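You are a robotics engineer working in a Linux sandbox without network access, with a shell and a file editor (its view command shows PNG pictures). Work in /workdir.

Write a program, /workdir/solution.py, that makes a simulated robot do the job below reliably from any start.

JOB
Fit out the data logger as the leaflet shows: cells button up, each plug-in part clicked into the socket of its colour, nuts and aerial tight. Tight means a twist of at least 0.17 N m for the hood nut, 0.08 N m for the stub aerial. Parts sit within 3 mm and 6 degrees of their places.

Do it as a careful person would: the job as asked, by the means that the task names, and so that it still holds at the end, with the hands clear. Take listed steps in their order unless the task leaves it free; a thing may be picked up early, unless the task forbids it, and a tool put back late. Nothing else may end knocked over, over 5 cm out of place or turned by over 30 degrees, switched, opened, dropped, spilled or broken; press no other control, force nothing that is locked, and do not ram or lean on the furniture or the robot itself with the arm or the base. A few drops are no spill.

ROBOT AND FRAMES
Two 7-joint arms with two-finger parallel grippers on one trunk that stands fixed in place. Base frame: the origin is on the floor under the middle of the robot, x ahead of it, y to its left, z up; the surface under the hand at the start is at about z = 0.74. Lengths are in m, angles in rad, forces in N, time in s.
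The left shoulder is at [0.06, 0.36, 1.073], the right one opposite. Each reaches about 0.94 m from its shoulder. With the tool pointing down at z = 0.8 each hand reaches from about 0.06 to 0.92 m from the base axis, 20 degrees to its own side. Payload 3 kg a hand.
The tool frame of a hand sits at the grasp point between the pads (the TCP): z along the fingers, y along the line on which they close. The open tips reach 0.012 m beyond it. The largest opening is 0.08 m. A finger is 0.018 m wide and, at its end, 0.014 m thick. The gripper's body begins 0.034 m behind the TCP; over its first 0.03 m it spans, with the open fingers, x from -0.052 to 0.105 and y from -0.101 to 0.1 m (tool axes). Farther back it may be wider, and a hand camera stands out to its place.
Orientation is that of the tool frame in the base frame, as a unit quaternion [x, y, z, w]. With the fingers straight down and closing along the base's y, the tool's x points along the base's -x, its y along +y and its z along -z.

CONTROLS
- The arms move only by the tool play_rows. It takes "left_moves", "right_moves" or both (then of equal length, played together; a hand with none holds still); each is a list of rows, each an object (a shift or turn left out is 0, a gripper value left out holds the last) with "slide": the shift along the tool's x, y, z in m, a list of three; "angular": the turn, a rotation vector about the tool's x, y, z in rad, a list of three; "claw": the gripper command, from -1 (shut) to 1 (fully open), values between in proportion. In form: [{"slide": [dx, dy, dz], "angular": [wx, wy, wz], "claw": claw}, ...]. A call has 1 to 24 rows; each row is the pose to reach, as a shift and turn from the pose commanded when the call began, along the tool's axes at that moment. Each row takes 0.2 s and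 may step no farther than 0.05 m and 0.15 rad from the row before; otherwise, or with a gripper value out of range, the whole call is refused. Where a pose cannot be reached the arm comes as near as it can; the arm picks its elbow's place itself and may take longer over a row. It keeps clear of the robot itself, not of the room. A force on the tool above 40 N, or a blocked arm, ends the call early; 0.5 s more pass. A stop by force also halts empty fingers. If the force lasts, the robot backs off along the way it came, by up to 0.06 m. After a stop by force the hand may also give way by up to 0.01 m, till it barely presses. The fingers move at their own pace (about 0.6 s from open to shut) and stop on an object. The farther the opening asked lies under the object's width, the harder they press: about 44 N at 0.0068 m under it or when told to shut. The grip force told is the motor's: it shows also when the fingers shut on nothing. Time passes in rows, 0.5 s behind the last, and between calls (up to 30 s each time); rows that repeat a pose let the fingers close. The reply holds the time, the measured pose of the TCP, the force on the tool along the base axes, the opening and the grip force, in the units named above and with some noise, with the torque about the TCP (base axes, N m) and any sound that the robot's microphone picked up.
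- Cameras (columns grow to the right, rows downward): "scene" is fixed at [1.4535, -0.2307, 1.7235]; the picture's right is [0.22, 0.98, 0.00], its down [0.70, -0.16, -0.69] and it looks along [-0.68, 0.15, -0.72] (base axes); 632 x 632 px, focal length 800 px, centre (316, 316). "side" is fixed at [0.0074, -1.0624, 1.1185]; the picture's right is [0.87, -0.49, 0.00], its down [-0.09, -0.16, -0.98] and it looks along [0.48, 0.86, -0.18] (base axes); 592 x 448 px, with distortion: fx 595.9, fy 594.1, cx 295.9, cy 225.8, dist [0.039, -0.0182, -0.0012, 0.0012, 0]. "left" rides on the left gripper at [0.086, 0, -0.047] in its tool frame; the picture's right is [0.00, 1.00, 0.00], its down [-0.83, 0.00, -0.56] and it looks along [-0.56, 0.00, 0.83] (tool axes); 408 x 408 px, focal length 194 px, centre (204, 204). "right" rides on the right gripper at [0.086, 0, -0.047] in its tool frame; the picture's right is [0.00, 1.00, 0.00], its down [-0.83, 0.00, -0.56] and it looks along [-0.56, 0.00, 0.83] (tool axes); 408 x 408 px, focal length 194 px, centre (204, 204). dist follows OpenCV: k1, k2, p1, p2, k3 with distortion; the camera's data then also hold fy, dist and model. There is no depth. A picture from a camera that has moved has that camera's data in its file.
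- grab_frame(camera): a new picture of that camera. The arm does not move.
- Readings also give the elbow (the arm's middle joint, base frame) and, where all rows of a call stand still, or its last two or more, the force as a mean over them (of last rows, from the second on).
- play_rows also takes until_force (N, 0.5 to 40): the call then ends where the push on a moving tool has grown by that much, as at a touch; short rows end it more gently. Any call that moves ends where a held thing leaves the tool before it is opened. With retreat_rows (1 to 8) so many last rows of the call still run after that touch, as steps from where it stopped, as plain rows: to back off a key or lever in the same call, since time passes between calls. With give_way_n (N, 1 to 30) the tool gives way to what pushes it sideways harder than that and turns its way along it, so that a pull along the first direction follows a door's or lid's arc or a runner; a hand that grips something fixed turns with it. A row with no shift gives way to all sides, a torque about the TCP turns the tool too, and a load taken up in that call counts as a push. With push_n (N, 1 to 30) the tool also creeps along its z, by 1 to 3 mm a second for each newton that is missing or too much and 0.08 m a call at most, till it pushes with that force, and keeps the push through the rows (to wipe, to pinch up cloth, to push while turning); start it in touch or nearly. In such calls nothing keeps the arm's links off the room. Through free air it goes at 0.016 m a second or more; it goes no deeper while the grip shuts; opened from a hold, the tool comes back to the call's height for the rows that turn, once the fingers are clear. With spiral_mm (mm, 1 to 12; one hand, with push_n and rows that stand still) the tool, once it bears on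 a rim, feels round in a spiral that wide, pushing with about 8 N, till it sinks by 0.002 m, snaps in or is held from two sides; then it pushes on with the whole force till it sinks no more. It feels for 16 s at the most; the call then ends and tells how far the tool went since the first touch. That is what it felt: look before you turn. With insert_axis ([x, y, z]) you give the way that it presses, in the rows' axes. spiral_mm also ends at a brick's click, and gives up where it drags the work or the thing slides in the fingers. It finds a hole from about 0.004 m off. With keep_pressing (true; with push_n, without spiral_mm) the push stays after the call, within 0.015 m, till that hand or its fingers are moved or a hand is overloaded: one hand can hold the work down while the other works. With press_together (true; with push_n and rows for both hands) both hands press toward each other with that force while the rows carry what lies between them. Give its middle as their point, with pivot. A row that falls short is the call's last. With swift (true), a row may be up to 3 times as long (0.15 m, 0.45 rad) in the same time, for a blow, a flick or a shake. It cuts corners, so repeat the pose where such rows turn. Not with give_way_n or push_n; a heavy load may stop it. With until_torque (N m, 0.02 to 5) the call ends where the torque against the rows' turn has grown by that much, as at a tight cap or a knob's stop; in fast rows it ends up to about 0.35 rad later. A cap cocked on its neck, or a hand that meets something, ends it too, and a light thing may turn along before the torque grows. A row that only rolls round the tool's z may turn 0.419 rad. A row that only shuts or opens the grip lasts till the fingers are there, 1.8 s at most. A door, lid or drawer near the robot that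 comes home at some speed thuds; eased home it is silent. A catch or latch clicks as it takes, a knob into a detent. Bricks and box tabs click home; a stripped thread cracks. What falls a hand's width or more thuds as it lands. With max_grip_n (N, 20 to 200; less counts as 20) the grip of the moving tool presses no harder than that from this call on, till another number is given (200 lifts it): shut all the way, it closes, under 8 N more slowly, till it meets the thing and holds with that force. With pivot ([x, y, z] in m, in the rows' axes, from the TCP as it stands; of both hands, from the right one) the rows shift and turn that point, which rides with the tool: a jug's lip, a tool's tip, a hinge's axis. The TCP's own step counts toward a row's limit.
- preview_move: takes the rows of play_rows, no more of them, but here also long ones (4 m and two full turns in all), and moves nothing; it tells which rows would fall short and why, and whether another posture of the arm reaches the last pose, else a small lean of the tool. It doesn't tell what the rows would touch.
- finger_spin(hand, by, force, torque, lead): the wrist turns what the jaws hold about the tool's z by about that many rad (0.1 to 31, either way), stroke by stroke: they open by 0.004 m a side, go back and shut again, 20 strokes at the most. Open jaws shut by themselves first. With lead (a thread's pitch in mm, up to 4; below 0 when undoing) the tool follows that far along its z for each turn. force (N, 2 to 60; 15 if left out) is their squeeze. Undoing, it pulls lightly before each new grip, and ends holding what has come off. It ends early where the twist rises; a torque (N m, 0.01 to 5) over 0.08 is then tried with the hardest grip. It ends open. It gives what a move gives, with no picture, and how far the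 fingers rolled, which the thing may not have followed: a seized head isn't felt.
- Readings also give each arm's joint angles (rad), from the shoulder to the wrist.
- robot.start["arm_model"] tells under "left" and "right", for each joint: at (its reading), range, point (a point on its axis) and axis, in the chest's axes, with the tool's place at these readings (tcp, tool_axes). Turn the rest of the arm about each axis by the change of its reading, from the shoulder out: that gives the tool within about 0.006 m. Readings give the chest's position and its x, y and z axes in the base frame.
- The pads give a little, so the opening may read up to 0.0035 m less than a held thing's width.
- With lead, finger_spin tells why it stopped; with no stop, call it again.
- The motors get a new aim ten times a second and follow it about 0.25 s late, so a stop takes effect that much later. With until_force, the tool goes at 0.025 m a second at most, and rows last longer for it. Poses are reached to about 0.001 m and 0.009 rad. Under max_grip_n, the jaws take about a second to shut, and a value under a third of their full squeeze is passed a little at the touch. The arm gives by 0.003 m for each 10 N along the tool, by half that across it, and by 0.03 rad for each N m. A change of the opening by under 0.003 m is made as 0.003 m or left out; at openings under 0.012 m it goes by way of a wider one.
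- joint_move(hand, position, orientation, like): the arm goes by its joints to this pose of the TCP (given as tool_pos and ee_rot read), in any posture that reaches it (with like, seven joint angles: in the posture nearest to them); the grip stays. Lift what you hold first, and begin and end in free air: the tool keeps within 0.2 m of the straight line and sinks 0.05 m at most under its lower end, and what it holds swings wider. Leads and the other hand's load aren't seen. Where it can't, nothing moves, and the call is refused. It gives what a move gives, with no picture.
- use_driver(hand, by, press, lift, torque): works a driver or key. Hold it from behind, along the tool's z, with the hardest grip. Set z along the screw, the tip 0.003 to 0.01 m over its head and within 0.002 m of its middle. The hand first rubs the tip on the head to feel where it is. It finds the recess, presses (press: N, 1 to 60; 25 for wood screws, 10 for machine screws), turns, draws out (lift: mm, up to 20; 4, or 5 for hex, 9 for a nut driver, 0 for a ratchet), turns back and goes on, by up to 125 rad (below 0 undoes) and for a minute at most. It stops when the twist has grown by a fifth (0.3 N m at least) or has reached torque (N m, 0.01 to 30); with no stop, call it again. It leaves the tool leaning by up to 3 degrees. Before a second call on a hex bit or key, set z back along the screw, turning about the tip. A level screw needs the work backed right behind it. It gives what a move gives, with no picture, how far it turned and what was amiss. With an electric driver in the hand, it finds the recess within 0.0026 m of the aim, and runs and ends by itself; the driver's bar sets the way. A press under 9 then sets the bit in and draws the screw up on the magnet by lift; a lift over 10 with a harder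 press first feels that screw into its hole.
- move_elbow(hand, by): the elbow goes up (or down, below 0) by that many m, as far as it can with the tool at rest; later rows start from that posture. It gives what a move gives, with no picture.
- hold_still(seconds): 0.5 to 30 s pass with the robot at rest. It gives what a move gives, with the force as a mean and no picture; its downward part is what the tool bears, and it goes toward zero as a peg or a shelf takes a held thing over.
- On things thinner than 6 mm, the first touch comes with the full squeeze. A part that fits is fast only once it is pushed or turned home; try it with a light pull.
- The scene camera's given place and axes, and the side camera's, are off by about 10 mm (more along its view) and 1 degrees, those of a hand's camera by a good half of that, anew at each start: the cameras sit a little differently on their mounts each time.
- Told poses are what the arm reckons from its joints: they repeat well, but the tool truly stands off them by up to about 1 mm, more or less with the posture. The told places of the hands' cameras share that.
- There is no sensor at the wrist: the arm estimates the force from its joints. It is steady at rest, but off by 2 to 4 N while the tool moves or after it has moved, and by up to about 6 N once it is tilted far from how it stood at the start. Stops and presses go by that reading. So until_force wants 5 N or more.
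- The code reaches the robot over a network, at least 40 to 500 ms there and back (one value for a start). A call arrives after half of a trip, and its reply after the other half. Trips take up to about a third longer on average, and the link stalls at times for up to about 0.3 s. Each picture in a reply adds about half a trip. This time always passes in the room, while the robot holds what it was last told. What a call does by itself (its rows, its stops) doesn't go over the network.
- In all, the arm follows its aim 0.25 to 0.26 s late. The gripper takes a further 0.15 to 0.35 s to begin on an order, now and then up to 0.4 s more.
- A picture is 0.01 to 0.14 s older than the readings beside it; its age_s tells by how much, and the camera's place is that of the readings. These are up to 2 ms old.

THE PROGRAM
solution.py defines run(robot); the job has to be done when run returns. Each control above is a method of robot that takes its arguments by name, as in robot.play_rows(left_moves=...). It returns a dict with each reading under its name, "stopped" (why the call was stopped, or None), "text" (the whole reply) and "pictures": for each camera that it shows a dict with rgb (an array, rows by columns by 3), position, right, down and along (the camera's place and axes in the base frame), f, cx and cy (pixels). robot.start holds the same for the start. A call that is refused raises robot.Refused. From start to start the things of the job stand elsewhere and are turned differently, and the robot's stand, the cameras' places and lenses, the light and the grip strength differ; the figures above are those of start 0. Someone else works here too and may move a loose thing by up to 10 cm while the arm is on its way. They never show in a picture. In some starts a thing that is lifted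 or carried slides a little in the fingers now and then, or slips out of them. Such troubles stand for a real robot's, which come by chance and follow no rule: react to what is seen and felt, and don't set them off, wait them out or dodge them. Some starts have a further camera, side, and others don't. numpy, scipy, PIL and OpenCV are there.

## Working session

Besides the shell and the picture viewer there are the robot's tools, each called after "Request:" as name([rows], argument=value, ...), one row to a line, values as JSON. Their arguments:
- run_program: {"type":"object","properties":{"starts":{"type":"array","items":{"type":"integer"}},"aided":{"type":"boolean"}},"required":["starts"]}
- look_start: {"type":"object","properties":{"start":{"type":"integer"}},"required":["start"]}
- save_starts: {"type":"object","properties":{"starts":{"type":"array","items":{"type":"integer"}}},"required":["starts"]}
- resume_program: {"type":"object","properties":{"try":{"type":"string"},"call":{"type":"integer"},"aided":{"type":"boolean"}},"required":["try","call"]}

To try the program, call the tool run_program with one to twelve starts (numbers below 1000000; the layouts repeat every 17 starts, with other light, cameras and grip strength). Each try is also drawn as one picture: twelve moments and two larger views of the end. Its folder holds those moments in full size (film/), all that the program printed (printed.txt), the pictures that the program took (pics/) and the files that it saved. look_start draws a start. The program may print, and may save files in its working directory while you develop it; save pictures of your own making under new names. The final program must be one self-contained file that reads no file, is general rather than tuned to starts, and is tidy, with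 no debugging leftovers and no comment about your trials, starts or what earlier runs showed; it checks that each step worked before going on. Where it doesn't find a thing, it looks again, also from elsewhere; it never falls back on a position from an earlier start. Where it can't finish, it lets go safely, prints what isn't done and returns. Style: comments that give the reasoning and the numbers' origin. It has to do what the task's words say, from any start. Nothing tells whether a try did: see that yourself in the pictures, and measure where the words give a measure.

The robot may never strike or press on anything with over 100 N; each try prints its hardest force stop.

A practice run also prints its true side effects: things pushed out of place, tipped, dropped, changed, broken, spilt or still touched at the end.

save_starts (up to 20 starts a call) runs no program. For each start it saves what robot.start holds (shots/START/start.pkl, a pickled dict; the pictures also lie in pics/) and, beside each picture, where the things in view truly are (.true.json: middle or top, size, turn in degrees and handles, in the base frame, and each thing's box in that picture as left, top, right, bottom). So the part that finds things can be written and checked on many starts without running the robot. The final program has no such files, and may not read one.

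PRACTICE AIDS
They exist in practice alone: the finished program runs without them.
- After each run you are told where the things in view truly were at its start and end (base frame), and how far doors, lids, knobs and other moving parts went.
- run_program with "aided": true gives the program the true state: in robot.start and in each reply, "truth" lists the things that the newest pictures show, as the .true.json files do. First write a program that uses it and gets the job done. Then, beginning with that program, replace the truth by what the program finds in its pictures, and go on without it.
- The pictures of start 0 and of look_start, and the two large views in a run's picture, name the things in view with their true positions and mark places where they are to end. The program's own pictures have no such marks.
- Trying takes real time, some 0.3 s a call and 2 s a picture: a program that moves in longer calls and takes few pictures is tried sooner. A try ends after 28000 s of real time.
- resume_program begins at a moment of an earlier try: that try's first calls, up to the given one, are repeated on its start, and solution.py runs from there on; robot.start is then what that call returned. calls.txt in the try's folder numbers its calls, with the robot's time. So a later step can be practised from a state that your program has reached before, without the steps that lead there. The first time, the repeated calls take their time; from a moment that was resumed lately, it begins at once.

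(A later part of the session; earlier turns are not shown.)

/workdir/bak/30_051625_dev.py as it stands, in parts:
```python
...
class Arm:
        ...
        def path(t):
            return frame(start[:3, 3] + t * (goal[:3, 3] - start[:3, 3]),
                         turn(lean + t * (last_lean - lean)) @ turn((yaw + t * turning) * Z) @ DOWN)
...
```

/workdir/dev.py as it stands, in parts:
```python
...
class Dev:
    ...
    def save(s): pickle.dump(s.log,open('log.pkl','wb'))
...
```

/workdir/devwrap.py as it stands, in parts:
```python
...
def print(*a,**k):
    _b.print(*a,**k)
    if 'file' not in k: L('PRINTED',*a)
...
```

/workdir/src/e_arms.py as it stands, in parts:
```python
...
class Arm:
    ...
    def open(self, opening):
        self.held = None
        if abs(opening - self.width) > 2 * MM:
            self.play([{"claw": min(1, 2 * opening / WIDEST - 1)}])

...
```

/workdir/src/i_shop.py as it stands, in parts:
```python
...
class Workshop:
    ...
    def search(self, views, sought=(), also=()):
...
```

```bash
cd /workdir; sed -n 25,80p runs/028_start112/log.txt | cut -c1-260; echo; sed -n 290,330p runs/028_start130/log.txt | cut -c1-260
```

```text
[ 155.4 c86 p28]   inspect 3 cell [ 843.8 -312.2  751.6] q 0.54 ERR [-0.2 -0.2 -1.4] tilt 90/90 moved 1.3
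[ 155.4 c86 p28]   pick cell right give cost 3.1/0.6 yaw -98 lean 15 w 26/35 at [ 844.6 -306.5  756.9]
[ 161.4 c90 p29]    track cell moved [-0.3 -0.6 -0.2  0.   0.  -0.3] q 0.45  ERR [-0.5 -0.8 -1.6] tilt 90/90
[ 187.7 c104 p31]    track cell moved [-1.2 -0.   0.2 -0.1  0.2  0.4] q 0.31  ERR [-0.3  1.5  0.9] tilt 38/38
[ 187.7 c104 p31]    track cell moved [-0.9  0.   0.1 -0.1  0.7  0.4] q 0.32  ERR [-0.4  1.2  0.9] tilt 39/38
[ 198.1 c110 p31]   handed over w 0.0247
[ 207.3 c115 p32]    track cell moved [-1.3  0.1  0.5  0.   0.1  0. ] q -0.02  ERR [-9.4  9.8 -0.6] tilt 0/42
[ 207.3 c115 p32]    track cell moved [ -1.1   0.1  -2.9   0.  -25.    0. ] q 0.09  ERR [-9.5  9.9  2.8] tilt 25/42
[ 211.2 c117 p32]    call play_rows {'until_force': 8} -> stopped in row 8 (left hand): the force on the tool changed by as much as was asked; the commanded pose now lies on the row's line, as far along as the tool got [] [697.8 171.3 816.1] F [0.7, 0.8, 2.8] 
[ 217.5 c119 p32]   push: before [ 0.6  0.3 10.5] after [-4.   0.6 -6.2] 
[ 217.5 c119 p32]   inserted True [-3.4  0.9 -6.2]
[ 220.9 c123 p33]    track cell moved [-0.9 -4.  -2.1  2.7  0.5 -0. ] q 0.27  ERR [-15.2  13.7  -2.6] tilt 3/67
[ 231.8 c133 p36]    track cell moved [-2.1 -1.8  0.5  0.6 -0.2 -0. ] q 0.06  ERR [-16.5  15.9   0.1] tilt 1/67
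[ 231.8 c133 p36] TROUBLE in confirm : the cell is not in its place
[ 231.8 c133 p36] PRINTED cell 1: the cell is not in its place
[ 243.0 c142 p39]   found 1 of 1 in 3 views
[ 243.0 c142 p39]   + cell [710.8 153.3 785.3] q 0.30 ERR [-0.2  0.3  0.3] tilt 66/67
[ 253.6 c151 p42]   inspect 3 cell [710.8 153.5 785.2] q 0.31 ERR [-0.2  0.5  0.2] tilt 66/67 moved 0.2
[ 253.6 c151 p42] STEP cell 1 cpu 82
[ 263.6 c160 p45]   inspect 3 cell [712.2 152.2 776. ] q 0.19 ERR [ 1.2 -0.8 -9. ] tilt 90/67 moved 9.3
[ 263.6 c160 p45]   pick cell left free cost 11.7/3.5 yaw -125 lean 22 w 49/54 at [711.9 148.4 787.4]
[ 276.4 c164 p46]    track cell moved [-0.5 -2.8  0.1  0.   0.   6.7] q 0.47  ERR [ 0.7 -3.6 -8.9] tilt 90/67
[ 290.8 c173 p47]    track cell moved [-1.4  0.1 -1.6  0.2 -0.  -0.2] q 0.26  ERR [-4.2  4.6 -4.9] tilt 90/75
[ 290.8 c173 p47]    track cell moved [-1.2  0.1 -1.6  0.1 -5.5 -0.1] q 0.22  ERR [-4.   4.5 -4.9] tilt 90/75
[ 295.5 c175 p47]    call play_rows {'until_force': 8} -> stopped in row 11 (left hand): the force on the tool changed by as much as was asked; the commanded pose now lies on the row's line, as far along as the tool got [] [470.4  56.8 763.6] F [0.4, 0.6, 3.0]
[ 297.6 c177 p47]   parked cell [470.   59.7 753.4] q 0.22 ERR [ -3.    3.7 -35.6] tilt 90/75
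[ 297.6 c177 p47] STEP cell 1 cpu 91
[ 322.7 c187 p50]   inspect 3 cell [467.6  59.3 753.2] q 0.57 ERR [0.6 0.3 0.2] tilt 90/90 moved 2.4
[ 322.7 c187 p50]   pick cell right give cost 1.6/0.0 yaw 30 lean 0 w 26/35 at [462.5  56.3 756.2]
[ 337.2 c192 p51]    track cell moved [-0.1  0.1 -1.1 -0.   0.   0.3] q 0.58  ERR [ 0.6  0.4 -0.8] tilt 90/90
[ 356.9 c204 p53]    track cell moved [-0.2  0.   0.5  0.   0.5  0.1] q 0.05  ERR [-0.1  1.1  0.5] tilt 46/46
[ 356.9 c204 p53]    track cell moved [-0.1  0.   0.5  0.   0.9  0.1] q 0.05  ERR [-0.1  1.   0.5] tilt 46/46
[ 365.8 c210 p53]   handed over w 0.0252
[ 378.4 c217 p54]    track cell moved [-0.   0.  -0.8  0.2  0.1 -0. ] q 0.54  ERR [-0.1 -0.2  0.6] tilt 0/0
[ 378.4 c217 p54]    track cell moved [ 0.   0.  -0.8  0.2  0.2 -0. ] q 0.54  ERR [-0.1 -0.1  0.6] tilt 0/0
[ 387.5 c221 p54]   push: before [ 0.2 -0.   0.4] after [0.3 0.5 0.3] 
[ 387.5 c221 p54]   inserted True [0.4 0.5 0.3]
[ 390.7 c225 p55]    track cell moved [-0.3  0.7  0.7 -0.  -0.4  0. ] q 0.56  ERR [0.3 0.6 1.4] tilt 0/0
[ 390.7 c225 p55]   FITTED cell 1
[ 390.7 c225 p55] STEP cell 2 cpu 108
[ 413.6 c236 p58]   inspect 3 cell [735.8 -68.6 774.8] q 0.55 ERR [-0.2  0.4 -0.2] tilt 0/0 moved 1.0
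[ 413.6 c236 p58]   pick cell right move cost 4.0/0.0 yaw 33 lean 0 w 26/35 at [735.8 -68.6 789.8]
[ 421.5 c240 p59]    track cell moved [-0.7 -0.2  0.7  0.  -0.   1.1] q 0.59  ERR [-0.9  0.2  0.5] tilt 0/0
[ 436.7 c249 p60]    track cell moved [-1.2  0.  -0.4  0.  -0.1  0. ] q 0.52  ERR [ 0.7 -0.3 -0.3] tilt 0/1
[ 436.7 c249 p60]    track cell moved [-1.2  0.  -0.4  0.1 -0.3  0. ] q 0.52  ERR [ 0.7 -0.3 -0.3] tilt 0/1
[ 441.3 c251 p60]    call play_rows {'until_force': 8} -> stopped in row 11 (right hand): the force on the tool changed by as much as was asked; the commanded pose now lies on the row's line, as far along as the tool got [] [468.7  60.3 779.4] F [-0.2, -0.6, 0
[ 443.4 c253 p60]   parked cell [469.8  59.7 764.8] q 0.52 ERR [ -0.2   0.7 -30.2] tilt 0/1
[ 443.4 c253 p60] STEP cell 2 cpu 117
[ 463.0 c264 p63]   inspect 3 cell [469.7  60.5 765.8] q 0.48 ERR [0.7 0.5 0.8] tilt 0/0 moved 1.3
[ 463.0 c264 p63]   pick cell left fit cost 0.1/0.0 yaw -63 lean 0 w 26/35 at [469.6  60.5 786.8]
[ 469.2 c268 p64]    track cell moved [-0.1 -0.2 -0.3 -0.  -0.  -1.2] q 0.54  ERR [0.6 0.2 0.6] tilt 0/0
[ 481.1 c277 p65]    track cell moved [-0.1  0.  -0.5  0.2 -0.2 -0. ] q 0.54  ERR [-0.1  0.4  0.6] tilt 0/0
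[ 481.1 c277 p65]    track cell moved [-0.2  0.  -0.5  0.2 -0.4 -0. ] q 0.54  ERR [-0.1  0.4  0.6] tilt 1/0
[ 490.3 c281 p65]   push: before [ 0.5 -0.1  0.4] after [ 0.3  0.4 -0.1] 
[ 490.3 c281 p65]   inserted True [ 0.8  0.3 -0.1]
[ 494.1 c285 p66]    track cell moved [ 0.1  0.5  0.7 -0.4 -0.9 -0. ] q 0.54  ERR [-0.2  0.3  1.2] tilt 1/0

[1500.1 c1010 p198]    track hood moved [ 0.  -0.1  0.3 -0.   0.   0. ] q 0.42  ERR [-0.6  0.2 -0.8] tilt 0/0
[1511.1 c1018 p199]    track hood moved [-1.4 -0.2  0.4  0.1  0.  -0.2] q 0.30  ERR [-0.2 -0.6 -1. ] tilt 0/0
[1511.1 c1018 p199]    track hood moved [-1.4 -0.2  0.4  0.1  0.  -0.2] q 0.30  ERR [-0.2 -0.6 -1. ] tilt 0/0
[1515.5 c1020 p199]    call play_rows {'until_force': 8} -> stopped in row 11 (left hand): the force on the tool changed by as much as was asked; the commanded pose now lies on the row's line, as far along as the tool got [] [610.7  91.8 841.8] F [-0.8, 1.0, -
[1520.8 c1021 p199]    call play_rows {'push_n': 10} -> None [] [610.3  91.2 837.5] F [-3.1, 0.4, 5.2] w 0.0259
[1520.8 c1021 p199]   jiggle moved [-0.4 -0.6 -4.3]
[1520.8 c1021 p199]   inserted True [-0.3 -1.  -1.2]
[1524.6 c1025 p200]    track hood moved [-0.3 -0.5 -1.3 -0.2  0.1  0.3] q 0.42  ERR [ 0.4  0.5 -1.2] tilt 0/0
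[1534.3 c1035 p203]    track hood moved [-0.4 -0.3 -1.2 -0.2 -0.1  0.2] q 0.54  ERR [ 0.1  0.8 -1.1] tilt 0/0
[1534.3 c1035 p203]   FITTED hood
[1534.3 c1035 p203] STEP nut 1 cpu 178
[1552.2 c1047 p206]   inspect 3 nut [706.1 -84.8 759.4] q 0.31 ERR [ 1.1  0.2 -0.7] tilt 0/0 moved 0.7
[1552.2 c1047 p206]   pick nut left fit cost 1.1/0.3 yaw 155 lean 0 w 24/33 at [706.1 -84.8 769.4]
[1563.3 c1052 p207]    track nut moved [-0.4  0.6  0.1  0.  -0.  -0.1] q 0.43  ERR [ 0.6  0.9 -0.6] tilt 0/0
[1576.4 c1061 p208]    track nut moved [-0.2  0.1 -0.4 -0.1  0.1 -0. ] q 0.55  ERR [-0.7  0.7 -0.5] tilt 0/1
[1576.4 c1061 p208]    track nut moved [-0.1  0.  -0.4 -0.1  0.4 -0. ] q 0.55  ERR [-0.8  0.8 -0.5] tilt 0/1
[1580.0 c1063 p208]    call play_rows {'until_force': 8} -> stopped in row 9 (left hand): the force on the tool changed by as much as was asked; the commanded pose now lies on the row's line, as far along as the tool got [] [609.3 202.2 849.5] F [1.5, 2.0, -1.
[1580.0 c1063 p208]   inserted True [-0.1 -0.1  5.6]
[1643.7 c1064 p208]    call finger_spin {'hand': 'left', 'by': 31, 'force': 28, 'torque': 0.25, 'lead': 1.0} -> None ['fingers rolled: 19.199'] [609.7 201.4 847.7] F [-1.6, 1.0, -0.5] w 0.0381
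[1711.1 c1066 p208]    call finger_spin {'hand': 'left', 'by': 31, 'force': 28, 'torque': 0.25, 'lead': 1.0} -> None ['fingers rolled: 18.5'] [608.8 201.7 845.8] F [1.1, 0.9, -2.3] w 0.0355
[1730.1 c1068 p208]    call finger_spin {'hand': 'left', 'by': 31, 'force': 28, 'torque': 0.25, 'lead': 1.0} -> the twist at the wrist rose to the torque asked for ['fingers rolled: 0.506'] [609.  201.2 845.8] F [-0.1, 1.3, -0.8] w 0.0376
[1744.4 c1070 p208]    call finger_spin {'hand': 'left', 'by': 1, 'force': 45, 'torque': 0.25, 'lead': 1.0} -> the twist at the wrist rose to the torque asked for ['fingers rolled: 0.035'] [609.2 201.1 846.1] F [0.4, 1.0, -1.6] w 0.0355
[1747.2 c1074 p209]    track nut moved [-0.4 -0.2 -0.4 -0.   0.   0.1] q 0.63  ERR [ 0.2  1.  -0.3] tilt 0/0
[1747.2 c1074 p209]   FITTED nut 1
[1747.2 c1074 p209] STEP nut 2 cpu 182
[1763.3 c1087 p212]   inspect 3 nut [668.1 -97.3 760.3] q 0.39 ERR [1.1 0.7 0.2] tilt 0/0 moved 0.9
[1763.3 c1087 p212]   pick nut right fit cost 0.5/0.3 yaw 128 lean 0 w 24/33 at [668.1 -97.3 770.3]
[1773.8 c1093 p213]    track nut moved [-0.  -0.6  0.2  0.  -0.  -0.2] q 0.53  ERR [1.  0.1 0.4] tilt 0/0
[1785.7 c1102 p214]    track nut moved [-0.4 -0.  -0.   0.1  0.1  0. ] q 0.60  ERR [0.7 0.1 0.4] tilt 0/1
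[1785.7 c1102 p214]    track nut moved [-0.2 -0.  -0.1  0.1  0.4  0. ] q 0.60  ERR [ 0.6 -0.   0.5] tilt 0/1
[1788.9 c1104 p214]    call play_rows {'until_force': 8} -> stopped in row 6 (right hand): the force on the tool changed by as much as was asked; the commanded pose now lies on the row's line, as far along as the tool got [] [610.5 -20.6 855.4] F [1.8, -0.1, -
[1806.2 c1105 p214]    call play_rows {'push_n': 10, 'spiral_mm': 4} -> None ['the right tool went since the first touch: [0.0011, -0.0007, 0.0001]'] [611.  -21.6 850.4] F [5.0, 5.9, 5.9] w 0.0226
[1806.2 c1105 p214]   inserted True [ 1.1 -0.7  6.1]
[1869.0 c1106 p214]    call finger_spin {'hand': 'right', 'by': 31, 'force': 28, 'torque': 0.25, 'lead': 1.0} -> None ['fingers rolled: 18.5'] [611.2 -21.6 849.2] F [1.5, -0.6, -1.6] w 0.0355
[1938.1 c1108 p214]    call finger_spin {'hand': 'right', 'by': 31, 'force': 28, 'torque': 0.25, 'lead': 1.0} -> None ['fingers rolled: 18.5'] [611.5 -21.2 846.8] F [2.1, -1.9, -0.5] w 0.0378
[1958.7 c1110 p214]    call finger_spin {'hand': 'right', 'by': 31, 'force': 28, 'torque': 0.25, 'lead': 1.0} -> the twist at the wrist rose to the torque asked for ['fingers rolled: 0.977'] [611.2 -21.6 846.9] F [1.1, -1.6, -0.4] w 0.0376
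[1972.9 c1112 p214]    call finger_spin {'hand': 'right', 'by': 1, 'force': 45, 'torque': 0.25, 'lead': 1.0} -> the twist at the wrist rose to the torque asked for ['fingers rolled: 0.017'] [611.1 -21.9 846.9] F [0.4, -1.3, 0.1] w 0.0378
[1975.9 c1116 p215]    track nut moved [ 1.1 -1.  -0.2  0.3  0.1  0.1] q 0.42  ERR [ 1.1  0.4 -0. ] tilt 0/0
[1975.9 c1116 p215]   FITTED nut 2
[1975.9 c1116 p215] STEP aerial cpu 184
[1986.9 c1126 p218]   inspect 3 aerial [ 706.3 -189.7  783.4] q 0.26 moved 0.9
```

```bash
cd /workdir; ls runs/028_start112/pics | sed -n 55,80p; cat src/g_search.py | sed -n 1,400p
```

```text
089_right.json
089_right.png
092_right.json
092_right.png
096_right.json
096_right.png
099_right.json
099_right.png
1004_left.json
1004_left.png
1019_left.json
1019_left.png
1022_right.json
1022_right.png
1025_right.json
1025_right.png
1028_right.json
1028_right.png
1032_right.json
1032_right.png
103_right.json
103_right.png
1043_right.json
1043_right.png
1058_right.json
1058_right.png


# ---------------------------------------------------------------- finding the loose parts

TONES = np.array([[1 / 3, 1 / 3, 1 / 3], [1, -1, 0], [-0.5, -0.5, 1]], np.float32)
NAMES = list(COLOURS)
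# What else a surface of a colour may look like, in shade or with a gloss.
NEUTRALS = ("white", "silver", "black")
LOOKALIKES = {"white": NEUTRALS[:2], "black": NEUTRALS[1:], "green": NEUTRALS[:2]}
EDGE_WORTH = 4 * MM   # a length of edge counts as much as a strip of colour this wide
CHANCE = np.random.default_rng(0)


def presence(kind):
    """The quality from which a part counts as seen.

    A bare place has about 0 and a part 0.3 to 0.6; a pale part on the pale table has half of that.
    """
    return 0.09 if kind.is_pale else 0.15


class Part(Thing):
    """A loose thing of a known kind."""

    def __init__(self, kind, pose):
        super().__init__(kind.shape, pose)
        self.kind, self.name = kind, kind.name
        self.moves = 0     # how often it has been put down elsewhere
        self.quality = 0   # how clearly it showed last
        self.step = None   # in which it was fitted


class HeightMap:
    """The highest point over each square millimetre of the table."""

    ORIGIN, SIZE = np.array([0.1, -0.8]), np.array([1100, 1600])

    def __init__(self, kit, pieces, margin=0.0):
        """Each piece, given by its corners, grows by the margin sideways and by half of it upward."""
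        self.heights = np.full(self.SIZE[::-1], kit[2, 3] - MAT_THICKNESS, np.float32)
        pieces = [carry(kit, MAT.corners)] + [corners + margin / 2 * Z for corners in pieces]
        for corners in sorted(pieces, key=lambda corners: corners[:, 2].max()):
            outline = cv2.convexHull(np.round((corners[:, :2] - self.ORIGIN) / MM).astype(np.int32))
            cv2.fillConvexPoly(self.heights, outline, corners[:, 2].max())
            if margin:
                cv2.polylines(self.heights, [outline], True, corners[:, 2].max(), round(2 * margin / MM))

    def under(self, points):
        cells = np.clip((points[..., :2] - self.ORIGIN) / MM + 0.5, 0, self.SIZE - 1).astype(int)
        return self.heights[cells[..., 1], cells[..., 0]]

    def air(self, points):
        """How far the lowest of the points is above what lies under it."""
        return np.min(points[..., 2] - self.under(points), -1)


def misfit(tones, name):
    """Negative log-likelihood of each pixel under a colour: its own share, and the colour's breadth."""
    light, spread_of_light, *tint = COLOURS[name]
    depth = np.hypot(*tint)
    hue = np.array(tint, np.float32) / depth if depth else np.array([0, 1], np.float32)
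    # Shading and gloss change how deep a colour is much more than its hue.
    sigmas = spread_of_light, 0.035 + 0.17 * depth, 0.025 + 0.06 * depth
    brighter = tones[..., 0] - light
    if name == "table":   # shadows darken it, but nothing makes it much brighter
        brighter = np.maximum(brighter, 1.8 * brighter)
    squares = ((brighter / sigmas[0]) ** 2
               + ((tones[..., 1:] @ hue - depth) / sigmas[1]) ** 2
               + ((tones[..., 1] * hue[1] - tones[..., 2] * hue[0]) / sigmas[2]) ** 2)
    return 4.5 * np.log1p(squares / 6).astype(np.float32), np.log(np.prod(sigmas))


class Evidence:
    """How much each pixel of a view speaks for (up to 1) or against (-1) each colour and edge."""

    def __init__(self, view, kit, known):
        self.view = view
        width, height = view.size
        pixels = np.dstack(np.meshgrid(np.arange(width), np.arange(height)))
        camera = inverse(kit) @ view.camera
        rays = np.dstack([(pixels - view.centre) / view.f, np.ones((height, width))]) @ camera[:3, :3].T
        ground = camera[:3, 3] - rays * camera[2, 3] / np.minimum(rays[..., 2:], -1e-3)
        on_mat, on_table = MAT.gap(ground - 5 * MM * Z) < 0, TABLE.gap(ground - 15 * MM * Z) < 0
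        hand = self.covered(view.hand.pieces())
        tones = self.tones(on_mat, on_table & ~hand & ~self.covered(pieces_of(known)))
        own, breadths = zip(*(misfit(tones, name) for name in NAMES))
        misfits = np.dstack(own) + np.float32(breadths)
        near = np.ones((7, 7), np.uint8)
        bare = np.minimum(misfits[..., NAMES.index("mat")] + 9 * cv2.erode(np.uint8(~on_mat), near),
                          misfits[..., NAMES.index("table")] + 9 * cv2.erode(np.uint8(on_mat), near))
        # Clear, which comes before white, is too much like other colours to be their rival.
        rival = np.minimum(bare, misfits[..., NAMES.index("white"):].min(2) + 2)
        # A pixel that suits a colour well says little against it, even if it suits the table better.
        self.colours = np.tanh(np.maximum(rival[..., None] - misfits, -0.7 * np.dstack(own)) / 2)
        # The structure tensor, scaled so that a clear edge gives 0.7 across itself, a blank -0.3.
        dx, dy = (cv2.Sobel(tones, cv2.CV_32F, *order, scale=1 / 8) for order in ((1, 0), (0, 1)))
        tensor = np.dstack([np.sum(a * b, 2) for a, b in ((dx, dx), (dx, dy), (dy, dy))])
        grain = 0.012 + 2.8 / (view.rgb.mean(2, keepdims=True) + 8)   # it weighs more in dark places
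        tensor /= tensor[..., :1] + tensor[..., 2:] + grain ** 2
        self.edges = cv2.GaussianBlur(tensor, (0, 0), 0.8) - np.float32([0.3, 0, 0.3])
        self.on_table = on_table
        self.weights = np.float32(~hand & view.within(pixels, 1)) * np.where(on_table, 1, 0.3)

    def tones(self, on_mat, on_ground):
        """The picture's tones with the camera's cast, the exposure and soft shadows taken out."""
        tones = np.log(self.view.rgb + 8) @ TONES.T
        expected = np.where(on_mat[..., None], np.delete(COLOURS["mat"], 1), 0)
        offsets, arm = (tones - expected).astype(np.float32), self.view.arm
        if arm.light is None:
            table = on_ground & ~on_mat
            arm.light = np.median(offsets[table if table.mean() > 0.02 else on_ground], 0)
        # The hood may hide most of the mat; its tint gives it away.
        on_ground = on_ground & np.all(abs(offsets - arm.light)[..., 1:] < (0.07, 0.11), 2)
        if on_ground.mean() > 0.1:
            arm.light = np.median(offsets[on_ground], 0)
        offsets -= arm.light
        # The shelf's shadow is as dark as a black part, but much wider: the second pass tells them apart.
        shade = 0
        for depth in (1.2, 0.4):
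            bare = on_ground & np.all(abs(offsets - shade) < (depth, 0.06, 0.08), 2)
            sums = np.dstack([offsets * bare[..., None], bare]).astype(np.float32)
            sums = cv2.GaussianBlur(cv2.resize(sums, (51, 51), interpolation=cv2.INTER_AREA), (0, 0), 3)
            shade = cv2.resize(sums[..., :3] / (sums[..., 3:] + 0.02), tones.shape[1::-1])
        return tones - arm.light - shade

    def covered(self, pieces):
        mask = np.zeros(self.view.size[::-1], np.uint8)
        for corners in pieces:
            cv2.fillConvexPoly(mask, self.view.outline(corners), 1)
        return cv2.dilate(mask, np.ones((5, 5), np.uint8)) > 0

    def explain(self, thing):
        """Where a known thing shows, its own colours and edges are no evidence for another."""
        solids = list(zip(thing.shape.solids, thing.pieces()))
        masks = {colour: self.covered(corners for solid, corners in solids if solid.colour == colour)
                 for colour in {solid.colour for solid, _ in solids}}
        if "clear" in masks:   # the hood's top hides its far walls
            masks["clear"] &= ~masks["white"]
        for colour, mask in masks.items():
            for name in (colour, *LOOKALIKES.get(colour, NEUTRALS)):
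                channel = self.colours[..., NAMES.index(name)]
                np.minimum(channel, 0, out=channel, where=mask)
            self.edges[mask & (self.weights > 0.4)] *= 0.5
            np.minimum(self.weights, 0.4, out=self.weights, where=mask)

    def lookup(self, pixels):
        """Flat indices of the pixels, and how much each of them counts."""
        column, row = np.moveaxis(np.clip(pixels + 0.5, 0, self.view.size - 1).astype(int), -1, 0)
        index = row * self.view.size[0] + column
        return index, self.weights.ravel()[index]

    def in_sight(self, points, screens):
        return ~np.any([screen.hides(points, self.view.eye) for screen in screens], 0)

    def score(self, shape, poses, screens):
        """For each pose: the area that speaks for the shape there, and all the area in sight.

        What the screens hide of the shape in the first pose counts in none.
        """
        view = self.view
        if not view.within(view.project(poses[:, :3, 3]), -60).any():
            return np.zeros((2, len(poses)))
        skins, areas, edges, lengths = shape.aspects
        local = inverse(view.camera) @ poses
        axes, places = local[:, :3, :3].transpose(0, 2, 1), local[:, None, :3, 3]
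        eyes = -(axes @ places.transpose(0, 2, 1))[..., 0] - shape.middle
        aspect = np.argmax(eyes @ DIRECTIONS.T, 1)
        skin, edge = skins[aspect], edges[aspect]
        index, seen = self.lookup(view.pixels(shape.skin[0][skin] @ axes + places))
        if screens:
            seen *= self.in_sight(carry(poses[0], shape.skin[0]), screens)[skin]
        colour = self.colours.reshape(-1, len(NAMES))[index, shape.skin[3][skin]]
        total, whole = (areas[aspect] * np.sum(seen * value, 1) for value in (colour, 1))
        points = shape.points[edge] @ axes + places
        pixels = view.pixels(points)
        u, v = np.moveaxis(unit(view.pixels(points + 0.1 * MM * shape.tangents[edge] @ axes) - pixels), -1, 0)
        index, seen = self.lookup(pixels)
        if screens:
            seen *= self.in_sight(carry(poses[0], shape.points), screens)[edge]
        xx, xy, yy = np.moveaxis(self.edges.reshape(-1, 3)[index], -1, 0)
        across = xx * v * v - 2 * xy * u * v + yy * u * u
        worth = lengths[aspect] * EDGE_WORTH
        nearness = 0.2 / max(np.linalg.norm(eyes.mean(0)), 0.1)
        return nearness * np.array([total + worth * np.sum(seen * across, 1),
                                    whole + worth * np.sum(seen, 1)])


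def frames(places, axes):
    poses = np.tile(np.eye(4), (len(places), 1, 1))
    poses[:, :3, 3], poses[:, :3, :3] = places, axes
    return poses


def all_nudged(poses, steps):
    return frames(poses[..., :3, 3] + steps[:, :3],
                  Rotation.from_rotvec(steps[:, 3:]).as_matrix() @ poses[..., :3, :3])


def apart(places, spacing):
    """The places without those that lie near an earlier one."""
    return [place for i, place in enumerate(places)
            if np.all(np.linalg.norm(places[:i, :2] - place[:2], axis=1) > spacing)]


class Search:
    """Looks for parts in several views at once, among known things.

    No part lies lower than the floor. The roof is the top of all that is known: a part may lie on
    that, or stand in a cup or holder below it, but it hardly floats above it.
    """

    def __init__(self, views, kit, known, floor):
        self.views, self.kit, self.known = views, kit, list(known)
        roof = HeightMap(kit, pieces_of(thing for thing in known if thing.shape is not LEAFLET))
        self.grounds = floor, roof
        self.evidence = [Evidence(view, kit, known) for view in views]

    def score(self, shape, poses, screens=()):
        return sum(evidence.score(shape, poses, screens) for evidence in self.evidence)

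    def quality(self, part, screens=(), scrap=300 * MM ** 2, piece=None):
        """The share of what shows of the part that speaks for it; less where only a scrap shows."""
        total, whole = self.score(piece or part.kind.sign, part.pose[None], screens)[:, 0]
        return total / (whole + (2500 * MM ** 2 if part.kind.is_large else scrap))

    def blobs(self, kind, colour, height, ground, middle, reach):
        """Places at a height over the ground where the views agree on a colour, best first."""
        steps = [np.arange(-r, r, 3 * MM) for r in np.broadcast_to(reach, 2)]
        points = np.dstack([*np.meshgrid(*steps), np.zeros((len(steps[1]), len(steps[0])))]) + middle
        points[..., 2] = ground.under(points) + height
        votes, voters = 0, 0
        for evidence in self.evidence:
            index, seen = evidence.lookup(evidence.view.project(points))
            votes += seen * evidence.colours.reshape(-1, len(NAMES))[index, NAMES.index(colour)]
            voters += seen
        votes = np.maximum(votes / (voters + 1.5), 0)
        # The leaflet shows all the parts too, and the things aside may have their colours.
        on_plan = carry(inverse(self.kit), points) * (1, 1, 0) - 8 * MM * Z
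        votes[LEAFLET.solids[0].gap(on_plan) < 0] = 0
        if kind is not HOOD:
            votes[ASIDE.gap(on_plan) < 60 * MM] = 0
        votes = cv2.GaussianBlur(votes, (0, 0), 12 if kind is BOARD else 1.3)
        peaks = (votes > 0.04) & (votes == cv2.dilate(votes, np.ones((9, 9))))
        return points[peaks][np.argsort(-votes[peaks])]

    def airs(self, kind, poses):
        """How high each pose lies above the floor and above the roof."""
        points = kind.sign.bulk @ poses[:, :3, :3].transpose(0, 2, 1) + poses[:, None, :3, 3]
        return [ground.air(points) - kind.perch for ground in self.grounds]

    def merit(self, kind, poses, falling=0):
        """Scores poses after lifting them out of the floor, or dropping them to floor (1) or roof (2).

        A part that leans or floats needs something under it, which is rare: that costs a share.
        """
        floor, roof = self.airs(kind, poses)
        sink = np.choose(falling, [np.minimum(floor, 0), floor, roof])
        poses[:, 2, 3] -= sink
        leaning = np.minimum(kind.lean(poses[:, 2, :3]) / (20 * DEG), 1)
        floating = np.maximum(roof - sink, 0) / (20 * MM)
        return self.score(kind.sign, poses)[0] * (1 - 0.12 * np.minimum(leaning + floating, 4))

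    def climb(self, kind, poses):
        """Improves the best few poses by ever smaller random steps; gives the best."""
        floor, roof = self.airs(kind, poses)
        falling = np.repeat((1, 2), (len(poses), np.sum(roof < floor - 2 * MM)))
        poses = np.vstack([poses, poses[roof < floor - 2 * MM]])
        scores, climbers, radius = self.merit(kind, poses, falling), [], kind.sign.radius
        for _ in range(5):   # five that differ in attitude by 40 degrees or more
            climbers.append(poses[scores.argmax()])
            scores[np.einsum("nij,ij->n", poses[:, :3, :3], climbers[-1][:3, :3]) > 2.5] = -np.inf
        climbers, count = np.array(climbers), 42
        sigmas = np.r_[[0.2 * radius] * 2, 3 * MM, [0.02 if kind.is_large else 0.25] * 2, 0.2]
        for size in np.geomspace(1, 2.5 * MM / radius, 16 if kind.is_large else 10):
            steps = CHANCE.normal(size=(len(climbers) * count, 6)) * size * sigmas
            steps[CHANCE.random(len(steps)) < 0.5, 3:5] = 0
            steps[::count] = 0
            tried = all_nudged(np.repeat(climbers, count, 0), steps)
            falling = np.resize((0, 1, 0, 1, 0, 2), len(tried))
            scores = self.merit(kind, tried, falling).reshape(-1, count)
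            climbers = tried[scores.argmax(1) + count * np.arange(len(scores))]
            climbers = climbers[np.argsort(-scores.max(1))[:5 if size > 0.4 else 2]]
        return climbers[0]

    def around(self, kind, place):
        """The best pose of a kind near a place, trying each way that it can lie."""
        fine = 2 if kind is BOARD else 1   # being long and narrow, it has to be met more exactly
        attitudes = [turn(yaw * Z) @ rest for rest in kind.rests for yaw in np.arange(0, 360, 20 / fine) * DEG
                     if yaw == 0 or not (kind.is_round and abs(rest[2, 2]) > 0.99)]
        steps = np.linspace(-0.5, 0.5, 4 * fine + 1)
        offsets = np.array([(x, y, 0) for x in steps for y in steps if np.hypot(x, y) < 0.6])
        places = place + offsets * kind.sign.radius
        return self.climb(kind, frames(np.repeat(places, len(attitudes), 0),
                                       np.tile(attitudes, (len(places), 1, 1))))

    def candidates(self, kind, wanted, middle, reach):
        """Likely poses for so many parts of a kind.

        Black has many false leads. A pale part may hardly show against the table, so it is also
        sought higher up, against what lies behind it, and beside every black tongue.
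        """
        clues = [(kind.colour, kind.perch + 8 * MM)]
        clues += [(kind.colour, 22 * MM), ("black", 6 * MM)] * kind.is_pale
        count = 3 if kind.is_large else 4 if kind.is_pale else 8 if kind.colour == "black" else wanted + 1
        places = np.vstack([self.blobs(kind, *clue, ground, middle, reach)[:count]
                            for ground in self.grounds for clue in clues])
        return [Part(kind, self.around(kind, place)) for place in apart(places, 8 * MM)]

    def find(self, kinds, middle, reach, phantoms=()):
        """Finds a part for each of the kinds; the clearest are taken first and then explained away.

        The hood may cover known things, so it is sought before these are explained away. The board
        bears the others' colours, so it comes next. Colours leave no doubt, black things differ in
        shape, pale ones come last. Phantoms proved not to be there before.
        """
        def rank(kind):
            return 0 if kind is BOARD else 3 if kind.is_pale else 2 if kind.colour == "black" else 1

        for evidence in self.evidence:
            evidence.weights *= evidence.on_table   # the room beyond the table has all colours
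        known = list(self.known)
        found = self.choose([kind for kind in kinds if kind is HOOD], middle, reach, phantoms)
        for evidence, thing in itertools.product(self.evidence, known):
            evidence.explain(thing)
        others = sorted((kind for kind in kinds if kind is not HOOD), key=rank)
        for _, group in itertools.groupby(others, rank):
            found += self.choose(list(group), middle, reach, phantoms)
        return found

    def choose(self, wanted, middle, reach, phantoms):
        """Finds parts of kinds that may be taken for each other, the best match first."""
        found, tried = [], [part for kind in dict.fromkeys(wanted)
                            for part in self.candidates(kind, wanted.count(kind), middle, reach)]
        while tried := [part for part in tried if part.kind in wanted]:
            part = tried.pop(np.argmax([self.merit(part.kind, part.pose[None])[0] for part in tried]))
            part.quality = self.quality(part)
            if part.kind in (CELL, CANISTER):   # their white caps may look just like the table
                part.quality = max(part.quality, 0.6 * self.quality(part, [part], piece=part.kind.body))
            if part.quality > presence(part.kind) and not any(
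                    old.kind is part.kind and distance(old.pose, part.pose) < 8 * MM for old in phantoms):
                self.polish(part)
                found.append(part)
                wanted.remove(part.kind)
        return found

    def polish(self, part):
        """Fits a found part to the edges, lying flat if it nearly does, and adds it to the known."""
        kind = part.kind
        if kind.is_large:
            self.rock(part)
        fit_edges(part, self.views, leeway(3, 10), self.known, (5, 3, 2) if kind.is_large else (2, 1.5))
        level = levelled(kind, part.pose)
        rise = np.ptp(kind.shape.corners @ (level - part.pose)[2, :3])
        # Whatever could prop one end of a large part up is thicker than 9 mm.
        if kind.lean(part.pose[2, :3]) < 7 * DEG and rise < 9 * MM:
            part.pose = level
            fit_edges(part, self.views, leeway(2, (0.1, 0.1, 10)), self.known, (1.5,))
        self.known.append(part)
        for evidence in self.evidence:
            evidence.explain(part)

    def rock(self, part):
        """Finds how a large part leans, by tilting its whole outline about its sign."""
        pivot, sigmas = shift(*part.kind.sign.middle), np.r_[[4 * MM] * 3, 12 * DEG, 12 * DEG, 3 * DEG]
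        for size in np.geomspace(1, 0.06, 8):
            steps = np.vstack([np.zeros(6), CHANCE.normal(size=(300, 6)) * sigmas * size])
            poses = all_nudged(part.pose @ pivot, steps) @ inverse(pivot)
            part.pose = poses[self.score(part.shape, poses)[0].argmax()]

    def track(self, part, shifts, turns, axes=np.eye(3)):
        """Follows a part that may be off by so many mm and degrees; gives its quality there."""
        anchor, prior, scrap = part.pose, leeway(shifts, turns, axes), 50 * MM ** 2
        scatter, best = np.linalg.cholesky(np.linalg.inv(prior)), np.zeros(6)
        for size in (1.5, 0.7, 0.3):
            steps = best + np.vstack([np.zeros(6), CHANCE.normal(size=(300, 6)) @ scatter.T * size])
            totals, wholes = self.score(part.kind.sign, all_nudged(anchor, steps), self.known)
            best = steps[np.argmax(totals / (wholes[0] + scrap) - 0.008 * np.sum(steps @ prior * steps, 1))]
        part.pose = nudged(anchor, best)
        fit_edges(part, self.views, prior, self.known, anchor=anchor)
        part.quality = self.quality(part, self.known, scrap)
        return part.quality


def levelled(kind, pose):
    """The pose turned about its origin into the nearest way of lying still."""
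    up = pose[2, :3]
    ups = [sign * rest[2] for rest in kind.rests for sign in (1, -1)]
    if kind.is_round:
        ups = [unit(up * (1, 1, 0)) * np.hypot(*rest[2, :2]) + rest[2, 2] * Z for rest in kind.rests]
    return pose @ frame(axes=swing(max(ups, key=lambda other: other @ up), up))
```

```bash
cd /workdir; cat src/e_arms.py; sed -n 95,125p runs/028_start112/calls.txt | cut -c1-200
```

```text
# ---------------------------------------------------------------- arms

class Trouble(Exception):
    """A step went wrong in a way that a fresh look and another attempt may mend.

    Where a part has gone from its place, the trouble comes with it, at its last known pose.
    """

    def __init__(self, what, gone=None):
        super().__init__(what)
        self.gone = gone


class Fall(Trouble):
    """A part has slipped out of the fingers."""


class Lost(Trouble):
    """A search of the whole table has not shown a part."""


class NoWay(Trouble):
    """The arm has not set out, as it has no clear way or the robot has refused the call."""


WIDEST = 80 * MM
TOUCH = 8          # N; the force reading wanders by up to 6 N
LEAST_BEND = 0.8   # the elbow is straight at 0.47 rad; this leaves a centimetre of reach spare


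def told_pose(picture):
    axes = np.transpose([picture["right"], picture["down"], picture["along"]])
    return frame(picture["position"], Rotation.from_matrix(axes).as_matrix())


def lean_and_yaw(pose):
    """Splits a hand's attitude into a turn about the vertical and then a lean from straight down."""
    lean = swing(-Z, pose[:3, 2])
    return turn_of(lean), heading((lean.T @ pose[:3, :3] @ DOWN)[:, 0])


def is_near(goal, pose, within):
    error = difference(goal, pose)
    return np.linalg.norm(error[:3]) < within and np.linalg.norm(error[3:]) < within / 0.12


class Arm:
    """One arm: its readings, its kinematics and its moves."""

    def __init__(self, rig, name):
        self.rig, self.name = rig, name
        self.side = 1 if name == "left" else -1
        start = rig.reading
        model = start["arm_model"][name]
        chest = frame(start["chest position"], np.transpose(start["chest axes"]))
        self.at = np.array(model["at"])
        # Near the end of the last joint the arm would swing its elbow out to help, so keep well off.
        self.lowest, self.highest = np.transpose(model["range"]) + np.outer((1, -1), [0.08] * 6 + [0.3])
        self.pivots = carry(chest, model["point"])
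        self.axes = unit(np.array(model["axis"]) @ chest[:3, :3].T)
        axes = Rotation.from_matrix(np.transpose(model["tool_axes"])).as_matrix()
        self.tool_at = chest @ frame(model["tcp"], axes)
        self.shoulder = self.pivots[1]
        self.told_mount = inverse(self.pose) @ told_pose(start["pictures"][name])
        self.mount = self.told_mount   # the camera in the tool frame, until it is calibrated
        self.light = None   # the bare table's tones in its camera
        # The part in the fingers, its pose in the tool frame and the opening when it was taken.
        self.held = self.hold = self.held_width = None

    def read(self, what):
        return np.array(self.rig.reading[f"{self.name}_{what}"])

    @property
    def pose(self):
        return frame(self.read("tool_pos"), Rotation.from_quat(self.read("ee_rot")).as_matrix())

    @property
    def width(self):
        return float(self.read("width"))

    def to_wrist(self, pose):
        return pose[:3, 3] - 0.2 * pose[:3, 2] - self.shoulder

    def wound_yaw(self, pose):
        """The hand's yaw, counted the way round that the last joint can go."""
        middle = heading(self.to_wrist(pose)) + self.side * (self.lowest[6] + self.highest[6]) / 2
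        return middle + wrapped(lean_and_yaw(pose)[1] - middle)

    def forward(self, joints):
        """The tool's pose and Jacobian at these joint angles."""
        moved, axes, pivots = np.eye(4), [], []
        for axis, pivot, angle in zip(self.axes, self.pivots, joints - self.at):
            axes.append(moved[:3, :3] @ axis)
            pivots.append(carry(moved, pivot))
            rotation = turn(axis * angle)
            moved = moved @ frame(pivot - rotation @ pivot, rotation)
        pose = moved @ self.tool_at
        return pose, np.hstack([np.cross(axes, pose[:3, 3] - pivots), axes]).T

    def solve(self, pose):
        """Joint angles for a pose with the elbow up; None if it is out of reach."""
        reach = self.to_wrist(pose)
        if np.linalg.norm(reach) > 0.85 or np.hypot(*reach[:2]) < 0.2:
            return None
        bearing = heading(reach)
        roll = self.side * (self.wound_yaw(pose) - bearing)
        joints = np.array([-self.side * bearing, 0.2, 0, 2, 0, 1, roll])
        for _ in range(30):
            joints = np.clip(joints, self.lowest, self.highest)
            reached, jacobian = self.forward(joints)
            error = difference(pose, reached)
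            if np.linalg.norm(error[:3]) < 1 * MM and np.linalg.norm(error[3:]) < 0.01:
                return joints if joints[3] > LEAST_BEND else None
            # The third joint swings the elbow out sideways, so it is used least.
            freedom = jacobian * np.array([1, 1, 0.05, 1, 1, 1, 1])
            step = freedom.T @ np.linalg.solve(freedom @ jacobian.T + 1e-4 * np.eye(6), error)
            joints = joints + step * min(1, 0.4 / abs(step).max())
        return None

    def play(self, rows, **options):
        """Plays rows and gives why they stopped; only where options ask for a stop is that no trouble."""
        why = self.rig.call("play_rows", **{f"{self.name}_moves": rows}, **options)
        if why and not options:
            raise Trouble(why)
        return why

    def rows_to(self, goal, speed):
        way = inverse(self.pose) @ goal
        slide, angular = way[:3, 3], turn_of(way)
        # Rows take 0.2 s and may turn 0.15 rad; the first and the last are half as long.
        count = int(max(np.linalg.norm(slide) / (0.2 * speed), np.linalg.norm(angular) / 0.1)) + 1
        return [dict(slide=(t * slide).tolist(), angular=(t * angular).tolist())
                for t in np.r_[spread(min(count, 23), 1), 1]]

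    def move(self, goal, speed=0.2, **options):
        """Goes straight to a goal nearby; gives why it stopped, where options ask for a stop."""
        why = self.play(self.rows_to(goal, speed), **options)
        if not why and not is_near(goal, self.pose, 6 * MM):
            raise Trouble(f"the {self.name} arm fell short")
        return why

    def feel_to(self, goal):
        """Moves gently, and raises if the hand meets something before it is all but there."""
        if self.move(goal, until_force=TOUCH) and distance(goal, self.pose) > 2.5 * MM:
            raise Trouble(f"the {self.name} hand met something")

    def push(self, goal, force):
        """Pushes straight down toward the goal with about that force.

        Stretched out, the arm yields by 0.5 mm per N, so it aims deeper. It yields at its joints and
        would thus push outward too, which cocks a part; aiming inward by a quarter as much cancels that.
        At 5 mm/s the stop's lag adds only 3 N.
        """
        way = -Z - 0.25 * unit(self.to_wrist(goal) * (1, 1, 0))
        deeper = shift(*(0.5 * MM * force * way)) @ goal
        if not self.play(self.rows_to(deeper, 0.005), until_force=force):
            # Only a stop takes the load off by itself.
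            self.play([{"slide": (inverse(deeper) @ self.pose)[:3, 3].tolist()}])

    def feel_round(self):
        """Seeks the hole under a part that stands on its rim."""
        self.play([{}] * 8, push_n=10, spiral_mm=4, insert_axis=(-self.pose[2, :3]).tolist())

    def jiggle(self):
        """Circles and twists a wide part under a light push, so that it drops over a lip or a pin.

        The play there is about 1 mm, and the arm yields by nearly as much again.
        """
        rows = [dict(slide=[1.7 * MM * np.cos(angle), 1.7 * MM * np.sin(angle), 0],
                     angular=[0, 0, 1 * DEG * np.sin(1.5 * angle)])
                for angle in np.arange(22) * 4 * np.pi / 22]
        self.play(rows + [{}, {}], push_n=10)

    def unwind(self):
        """Rolls the open hand till its last joint is in the middle of its range."""
        way = (self.lowest[6] + self.highest[6]) / 2 - self.read("joint angles")[6]
        self.move(self.pose @ spin(-self.side * way * Z))

    def swing_to(self, goal):
        """Goes by the joints into the elbow-up posture; over long ways, rows let the elbow drift."""
        joints = self.solve(goal)
        if joints is None:
            raise NoWay(f"the {self.name} arm can't reach so far")
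        why = self.rig.call("joint_move", hand=self.name, position=goal[:3, 3].tolist(), like=joints.tolist(),
                            orientation=Rotation.from_matrix(goal[:3, :3]).as_quat().tolist())
        if why:
            raise Trouble(why)

    def withdraw(self):
        """Goes straight up in one row, as pressing may leave the commanded pose well too deep."""
        self.play([{"slide": (48 * MM * self.pose[2, :3]).tolist()}])

    def open(self, opening):
        self.held = None
        if abs(opening - self.width) > 2 * MM:
            self.play([{"claw": min(1, 2 * opening / WIDEST - 1)}])

    def release(self):
        self.open(self.width + 10 * MM)
        self.withdraw()

    def shut(self):
        # A limit above the full squeeze takes nothing from it, but the jaws meet the part gently.
        self.play([{"claw": -1}], max_grip_n=80)

    def take(self, part, hold):
        self.held, self.hold, self.held_width = part, hold, self.width

    def check_grip(self):
        """Raises if the fingers have closed further on the held part."""
        if self.held and self.width < self.held_width - 3 * MM:
            part, self.held = self.held, None
            self.rig.call("hold_still", seconds=1)   # time enough for empty fingers to shut
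            if self.width > 2 * MM:
                self.take(part, self.hold)
                raise Trouble(f"the {part.name} has twisted in the fingers")
            part.pose = self.pose @ self.hold
            raise Fall(f"the {part.name} has left the fingers", part)


class Rig:
    """The robot: both arms and the newest readings."""

    def __init__(self, robot):
        self.robot, self.reading = robot, robot.start
        self.clicks = 0   # how many have been heard
        self.arms = [Arm(self, "left"), Arm(self, "right")]

    def call(self, control, **arguments):
        """Gives why the call was stopped, or an empty text."""
        try:
            self.reading = getattr(self.robot, control)(**arguments)
        except self.robot.Refused as refusal:
            raise NoWay(f"{control} was refused ({refusal})") from None
        self.clicks += "snap" in self.reading["text"].partition("heard:")[2]
        for arm in self.arms:
            arm.check_grip()
        return self.reading["stopped"] or ""

    def other(self, arm):
        return self.arms[arm is self.arms[0]]
95 169.1 s play_rows
96 174.8 s joint_move
97 178.4 s play_rows
98 180.2 s play_rows
99 183.5 s joint_move
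100 185.0 s play_rows
101 186.2 s hold_still
102 186.4 s grab_frame
103 187.7 s hold_still
104 187.8 s grab_frame
105 190.2 s play_rows
106 192.6 s play_rows
107 193.9 s play_rows
108 195.2 s play_rows
109 196.6 s play_rows
110 198.1 s play_rows
111 199.7 s play_rows
112 203.3 s joint_move
113 206.1 s joint_move
114 207.3 s hold_still
115 207.4 s grab_frame
116 208.9 s play_rows
117 211.2 s play_rows
118 216.7 s play_rows
119 217.5 s play_rows
120 218.8 s play_rows
121 219.7 s play_rows
122 220.9 s hold_still
123 221.1 s grab_frame
124 222.9 s play_rows
125 224.0 s joint_move
```

```bash
cd /workdir; python - <<'P'
from PIL import Image
import glob
fs=['runs/028_start112/pics/%s.png'%n for n in ['102_right','104_left','115_left','123_left']]
import os
fs=[f for f in sorted(glob.glob('runs/028_start112/pics/*.png')) if 99<=int(os.path.basename(f).split('_')[0])<=135]
print(fs)
ims=[Image.open(f).convert('RGB').resize((510,510)) for f in fs[:6]]
W=Image.new('RGB',(510*3,510*2))
for i,m in enumerate(ims): W.paste(m,((i%3)*510,(i//3)*510))
W.save('v/a.png')
P
grep -h "track .* moved" runs/0{21,22,23,28}_start*/log.txt | python -c "
import sys,re
for l in sys.stdin:
    m=re.search(r'tilt (\d+)/(\d+)',l)
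    if m and abs(int(m[1])-int(m[2]))>6: print(l.strip()[:150])
" | head -60
```

```text
['runs/028_start112/pics/099_right.png', 'runs/028_start112/pics/103_right.png', 'runs/028_start112/pics/107_right.png', 'runs/028_start112/pics/122_right.png', 'runs/028_start112/pics/124_left.png']
[ 489.3 c241 p60]    track cell moved [ 1.   0.1 -0.9  0.1 -0.   0. ] q 0.17  ERR [-0.1 -0.7 -0. ] tilt 90/119
[ 489.3 c241 p60]    track cell moved [ 1.3  0.1 -1.4  0.1  0.8  0. ] q 0.15  ERR [-0.3 -0.5  0.5] tilt 90/119
[ 207.3 c115 p32]    track cell moved [-1.3  0.1  0.5  0.   0.1  0. ] q -0.02  ERR [-9.4  9.8 -0.6] tilt 0/42
[ 207.3 c115 p32]    track cell moved [ -1.1   0.1  -2.9   0.  -25.    0. ] q 0.09  ERR [-9.5  9.9  2.8] tilt 25/42
[ 220.9 c123 p33]    track cell moved [-0.9 -4.  -2.1  2.7  0.5 -0. ] q 0.27  ERR [-15.2  13.7  -2.6] tilt 3/67
[ 231.8 c133 p36]    track cell moved [-2.1 -1.8  0.5  0.6 -0.2 -0. ] q 0.06  ERR [-16.5  15.9   0.1] tilt 1/67
[ 276.4 c164 p46]    track cell moved [-0.5 -2.8  0.1  0.   0.   6.7] q 0.47  ERR [ 0.7 -3.6 -8.9] tilt 90/67
[ 290.8 c173 p47]    track cell moved [-1.4  0.1 -1.6  0.2 -0.  -0.2] q 0.26  ERR [-4.2  4.6 -4.9] tilt 90/75
[ 290.8 c173 p47]    track cell moved [-1.2  0.1 -1.6  0.1 -5.5 -0.1] q 0.22  ERR [-4.   4.5 -4.9] tilt 90/75
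[ 287.3 c171 p42]    track cell moved [ 0.7  0.1  1.3  0.  -7.2 -0. ] q 0.09  ERR [-0.   1.9 -0.4] tilt 38/45grep: runs/021_start*/log.txt: No such file or directory
grep: runs/022_start*/log.txt: No such file or directory
grep: runs/023_start*/log.txt: No such file or directory
```

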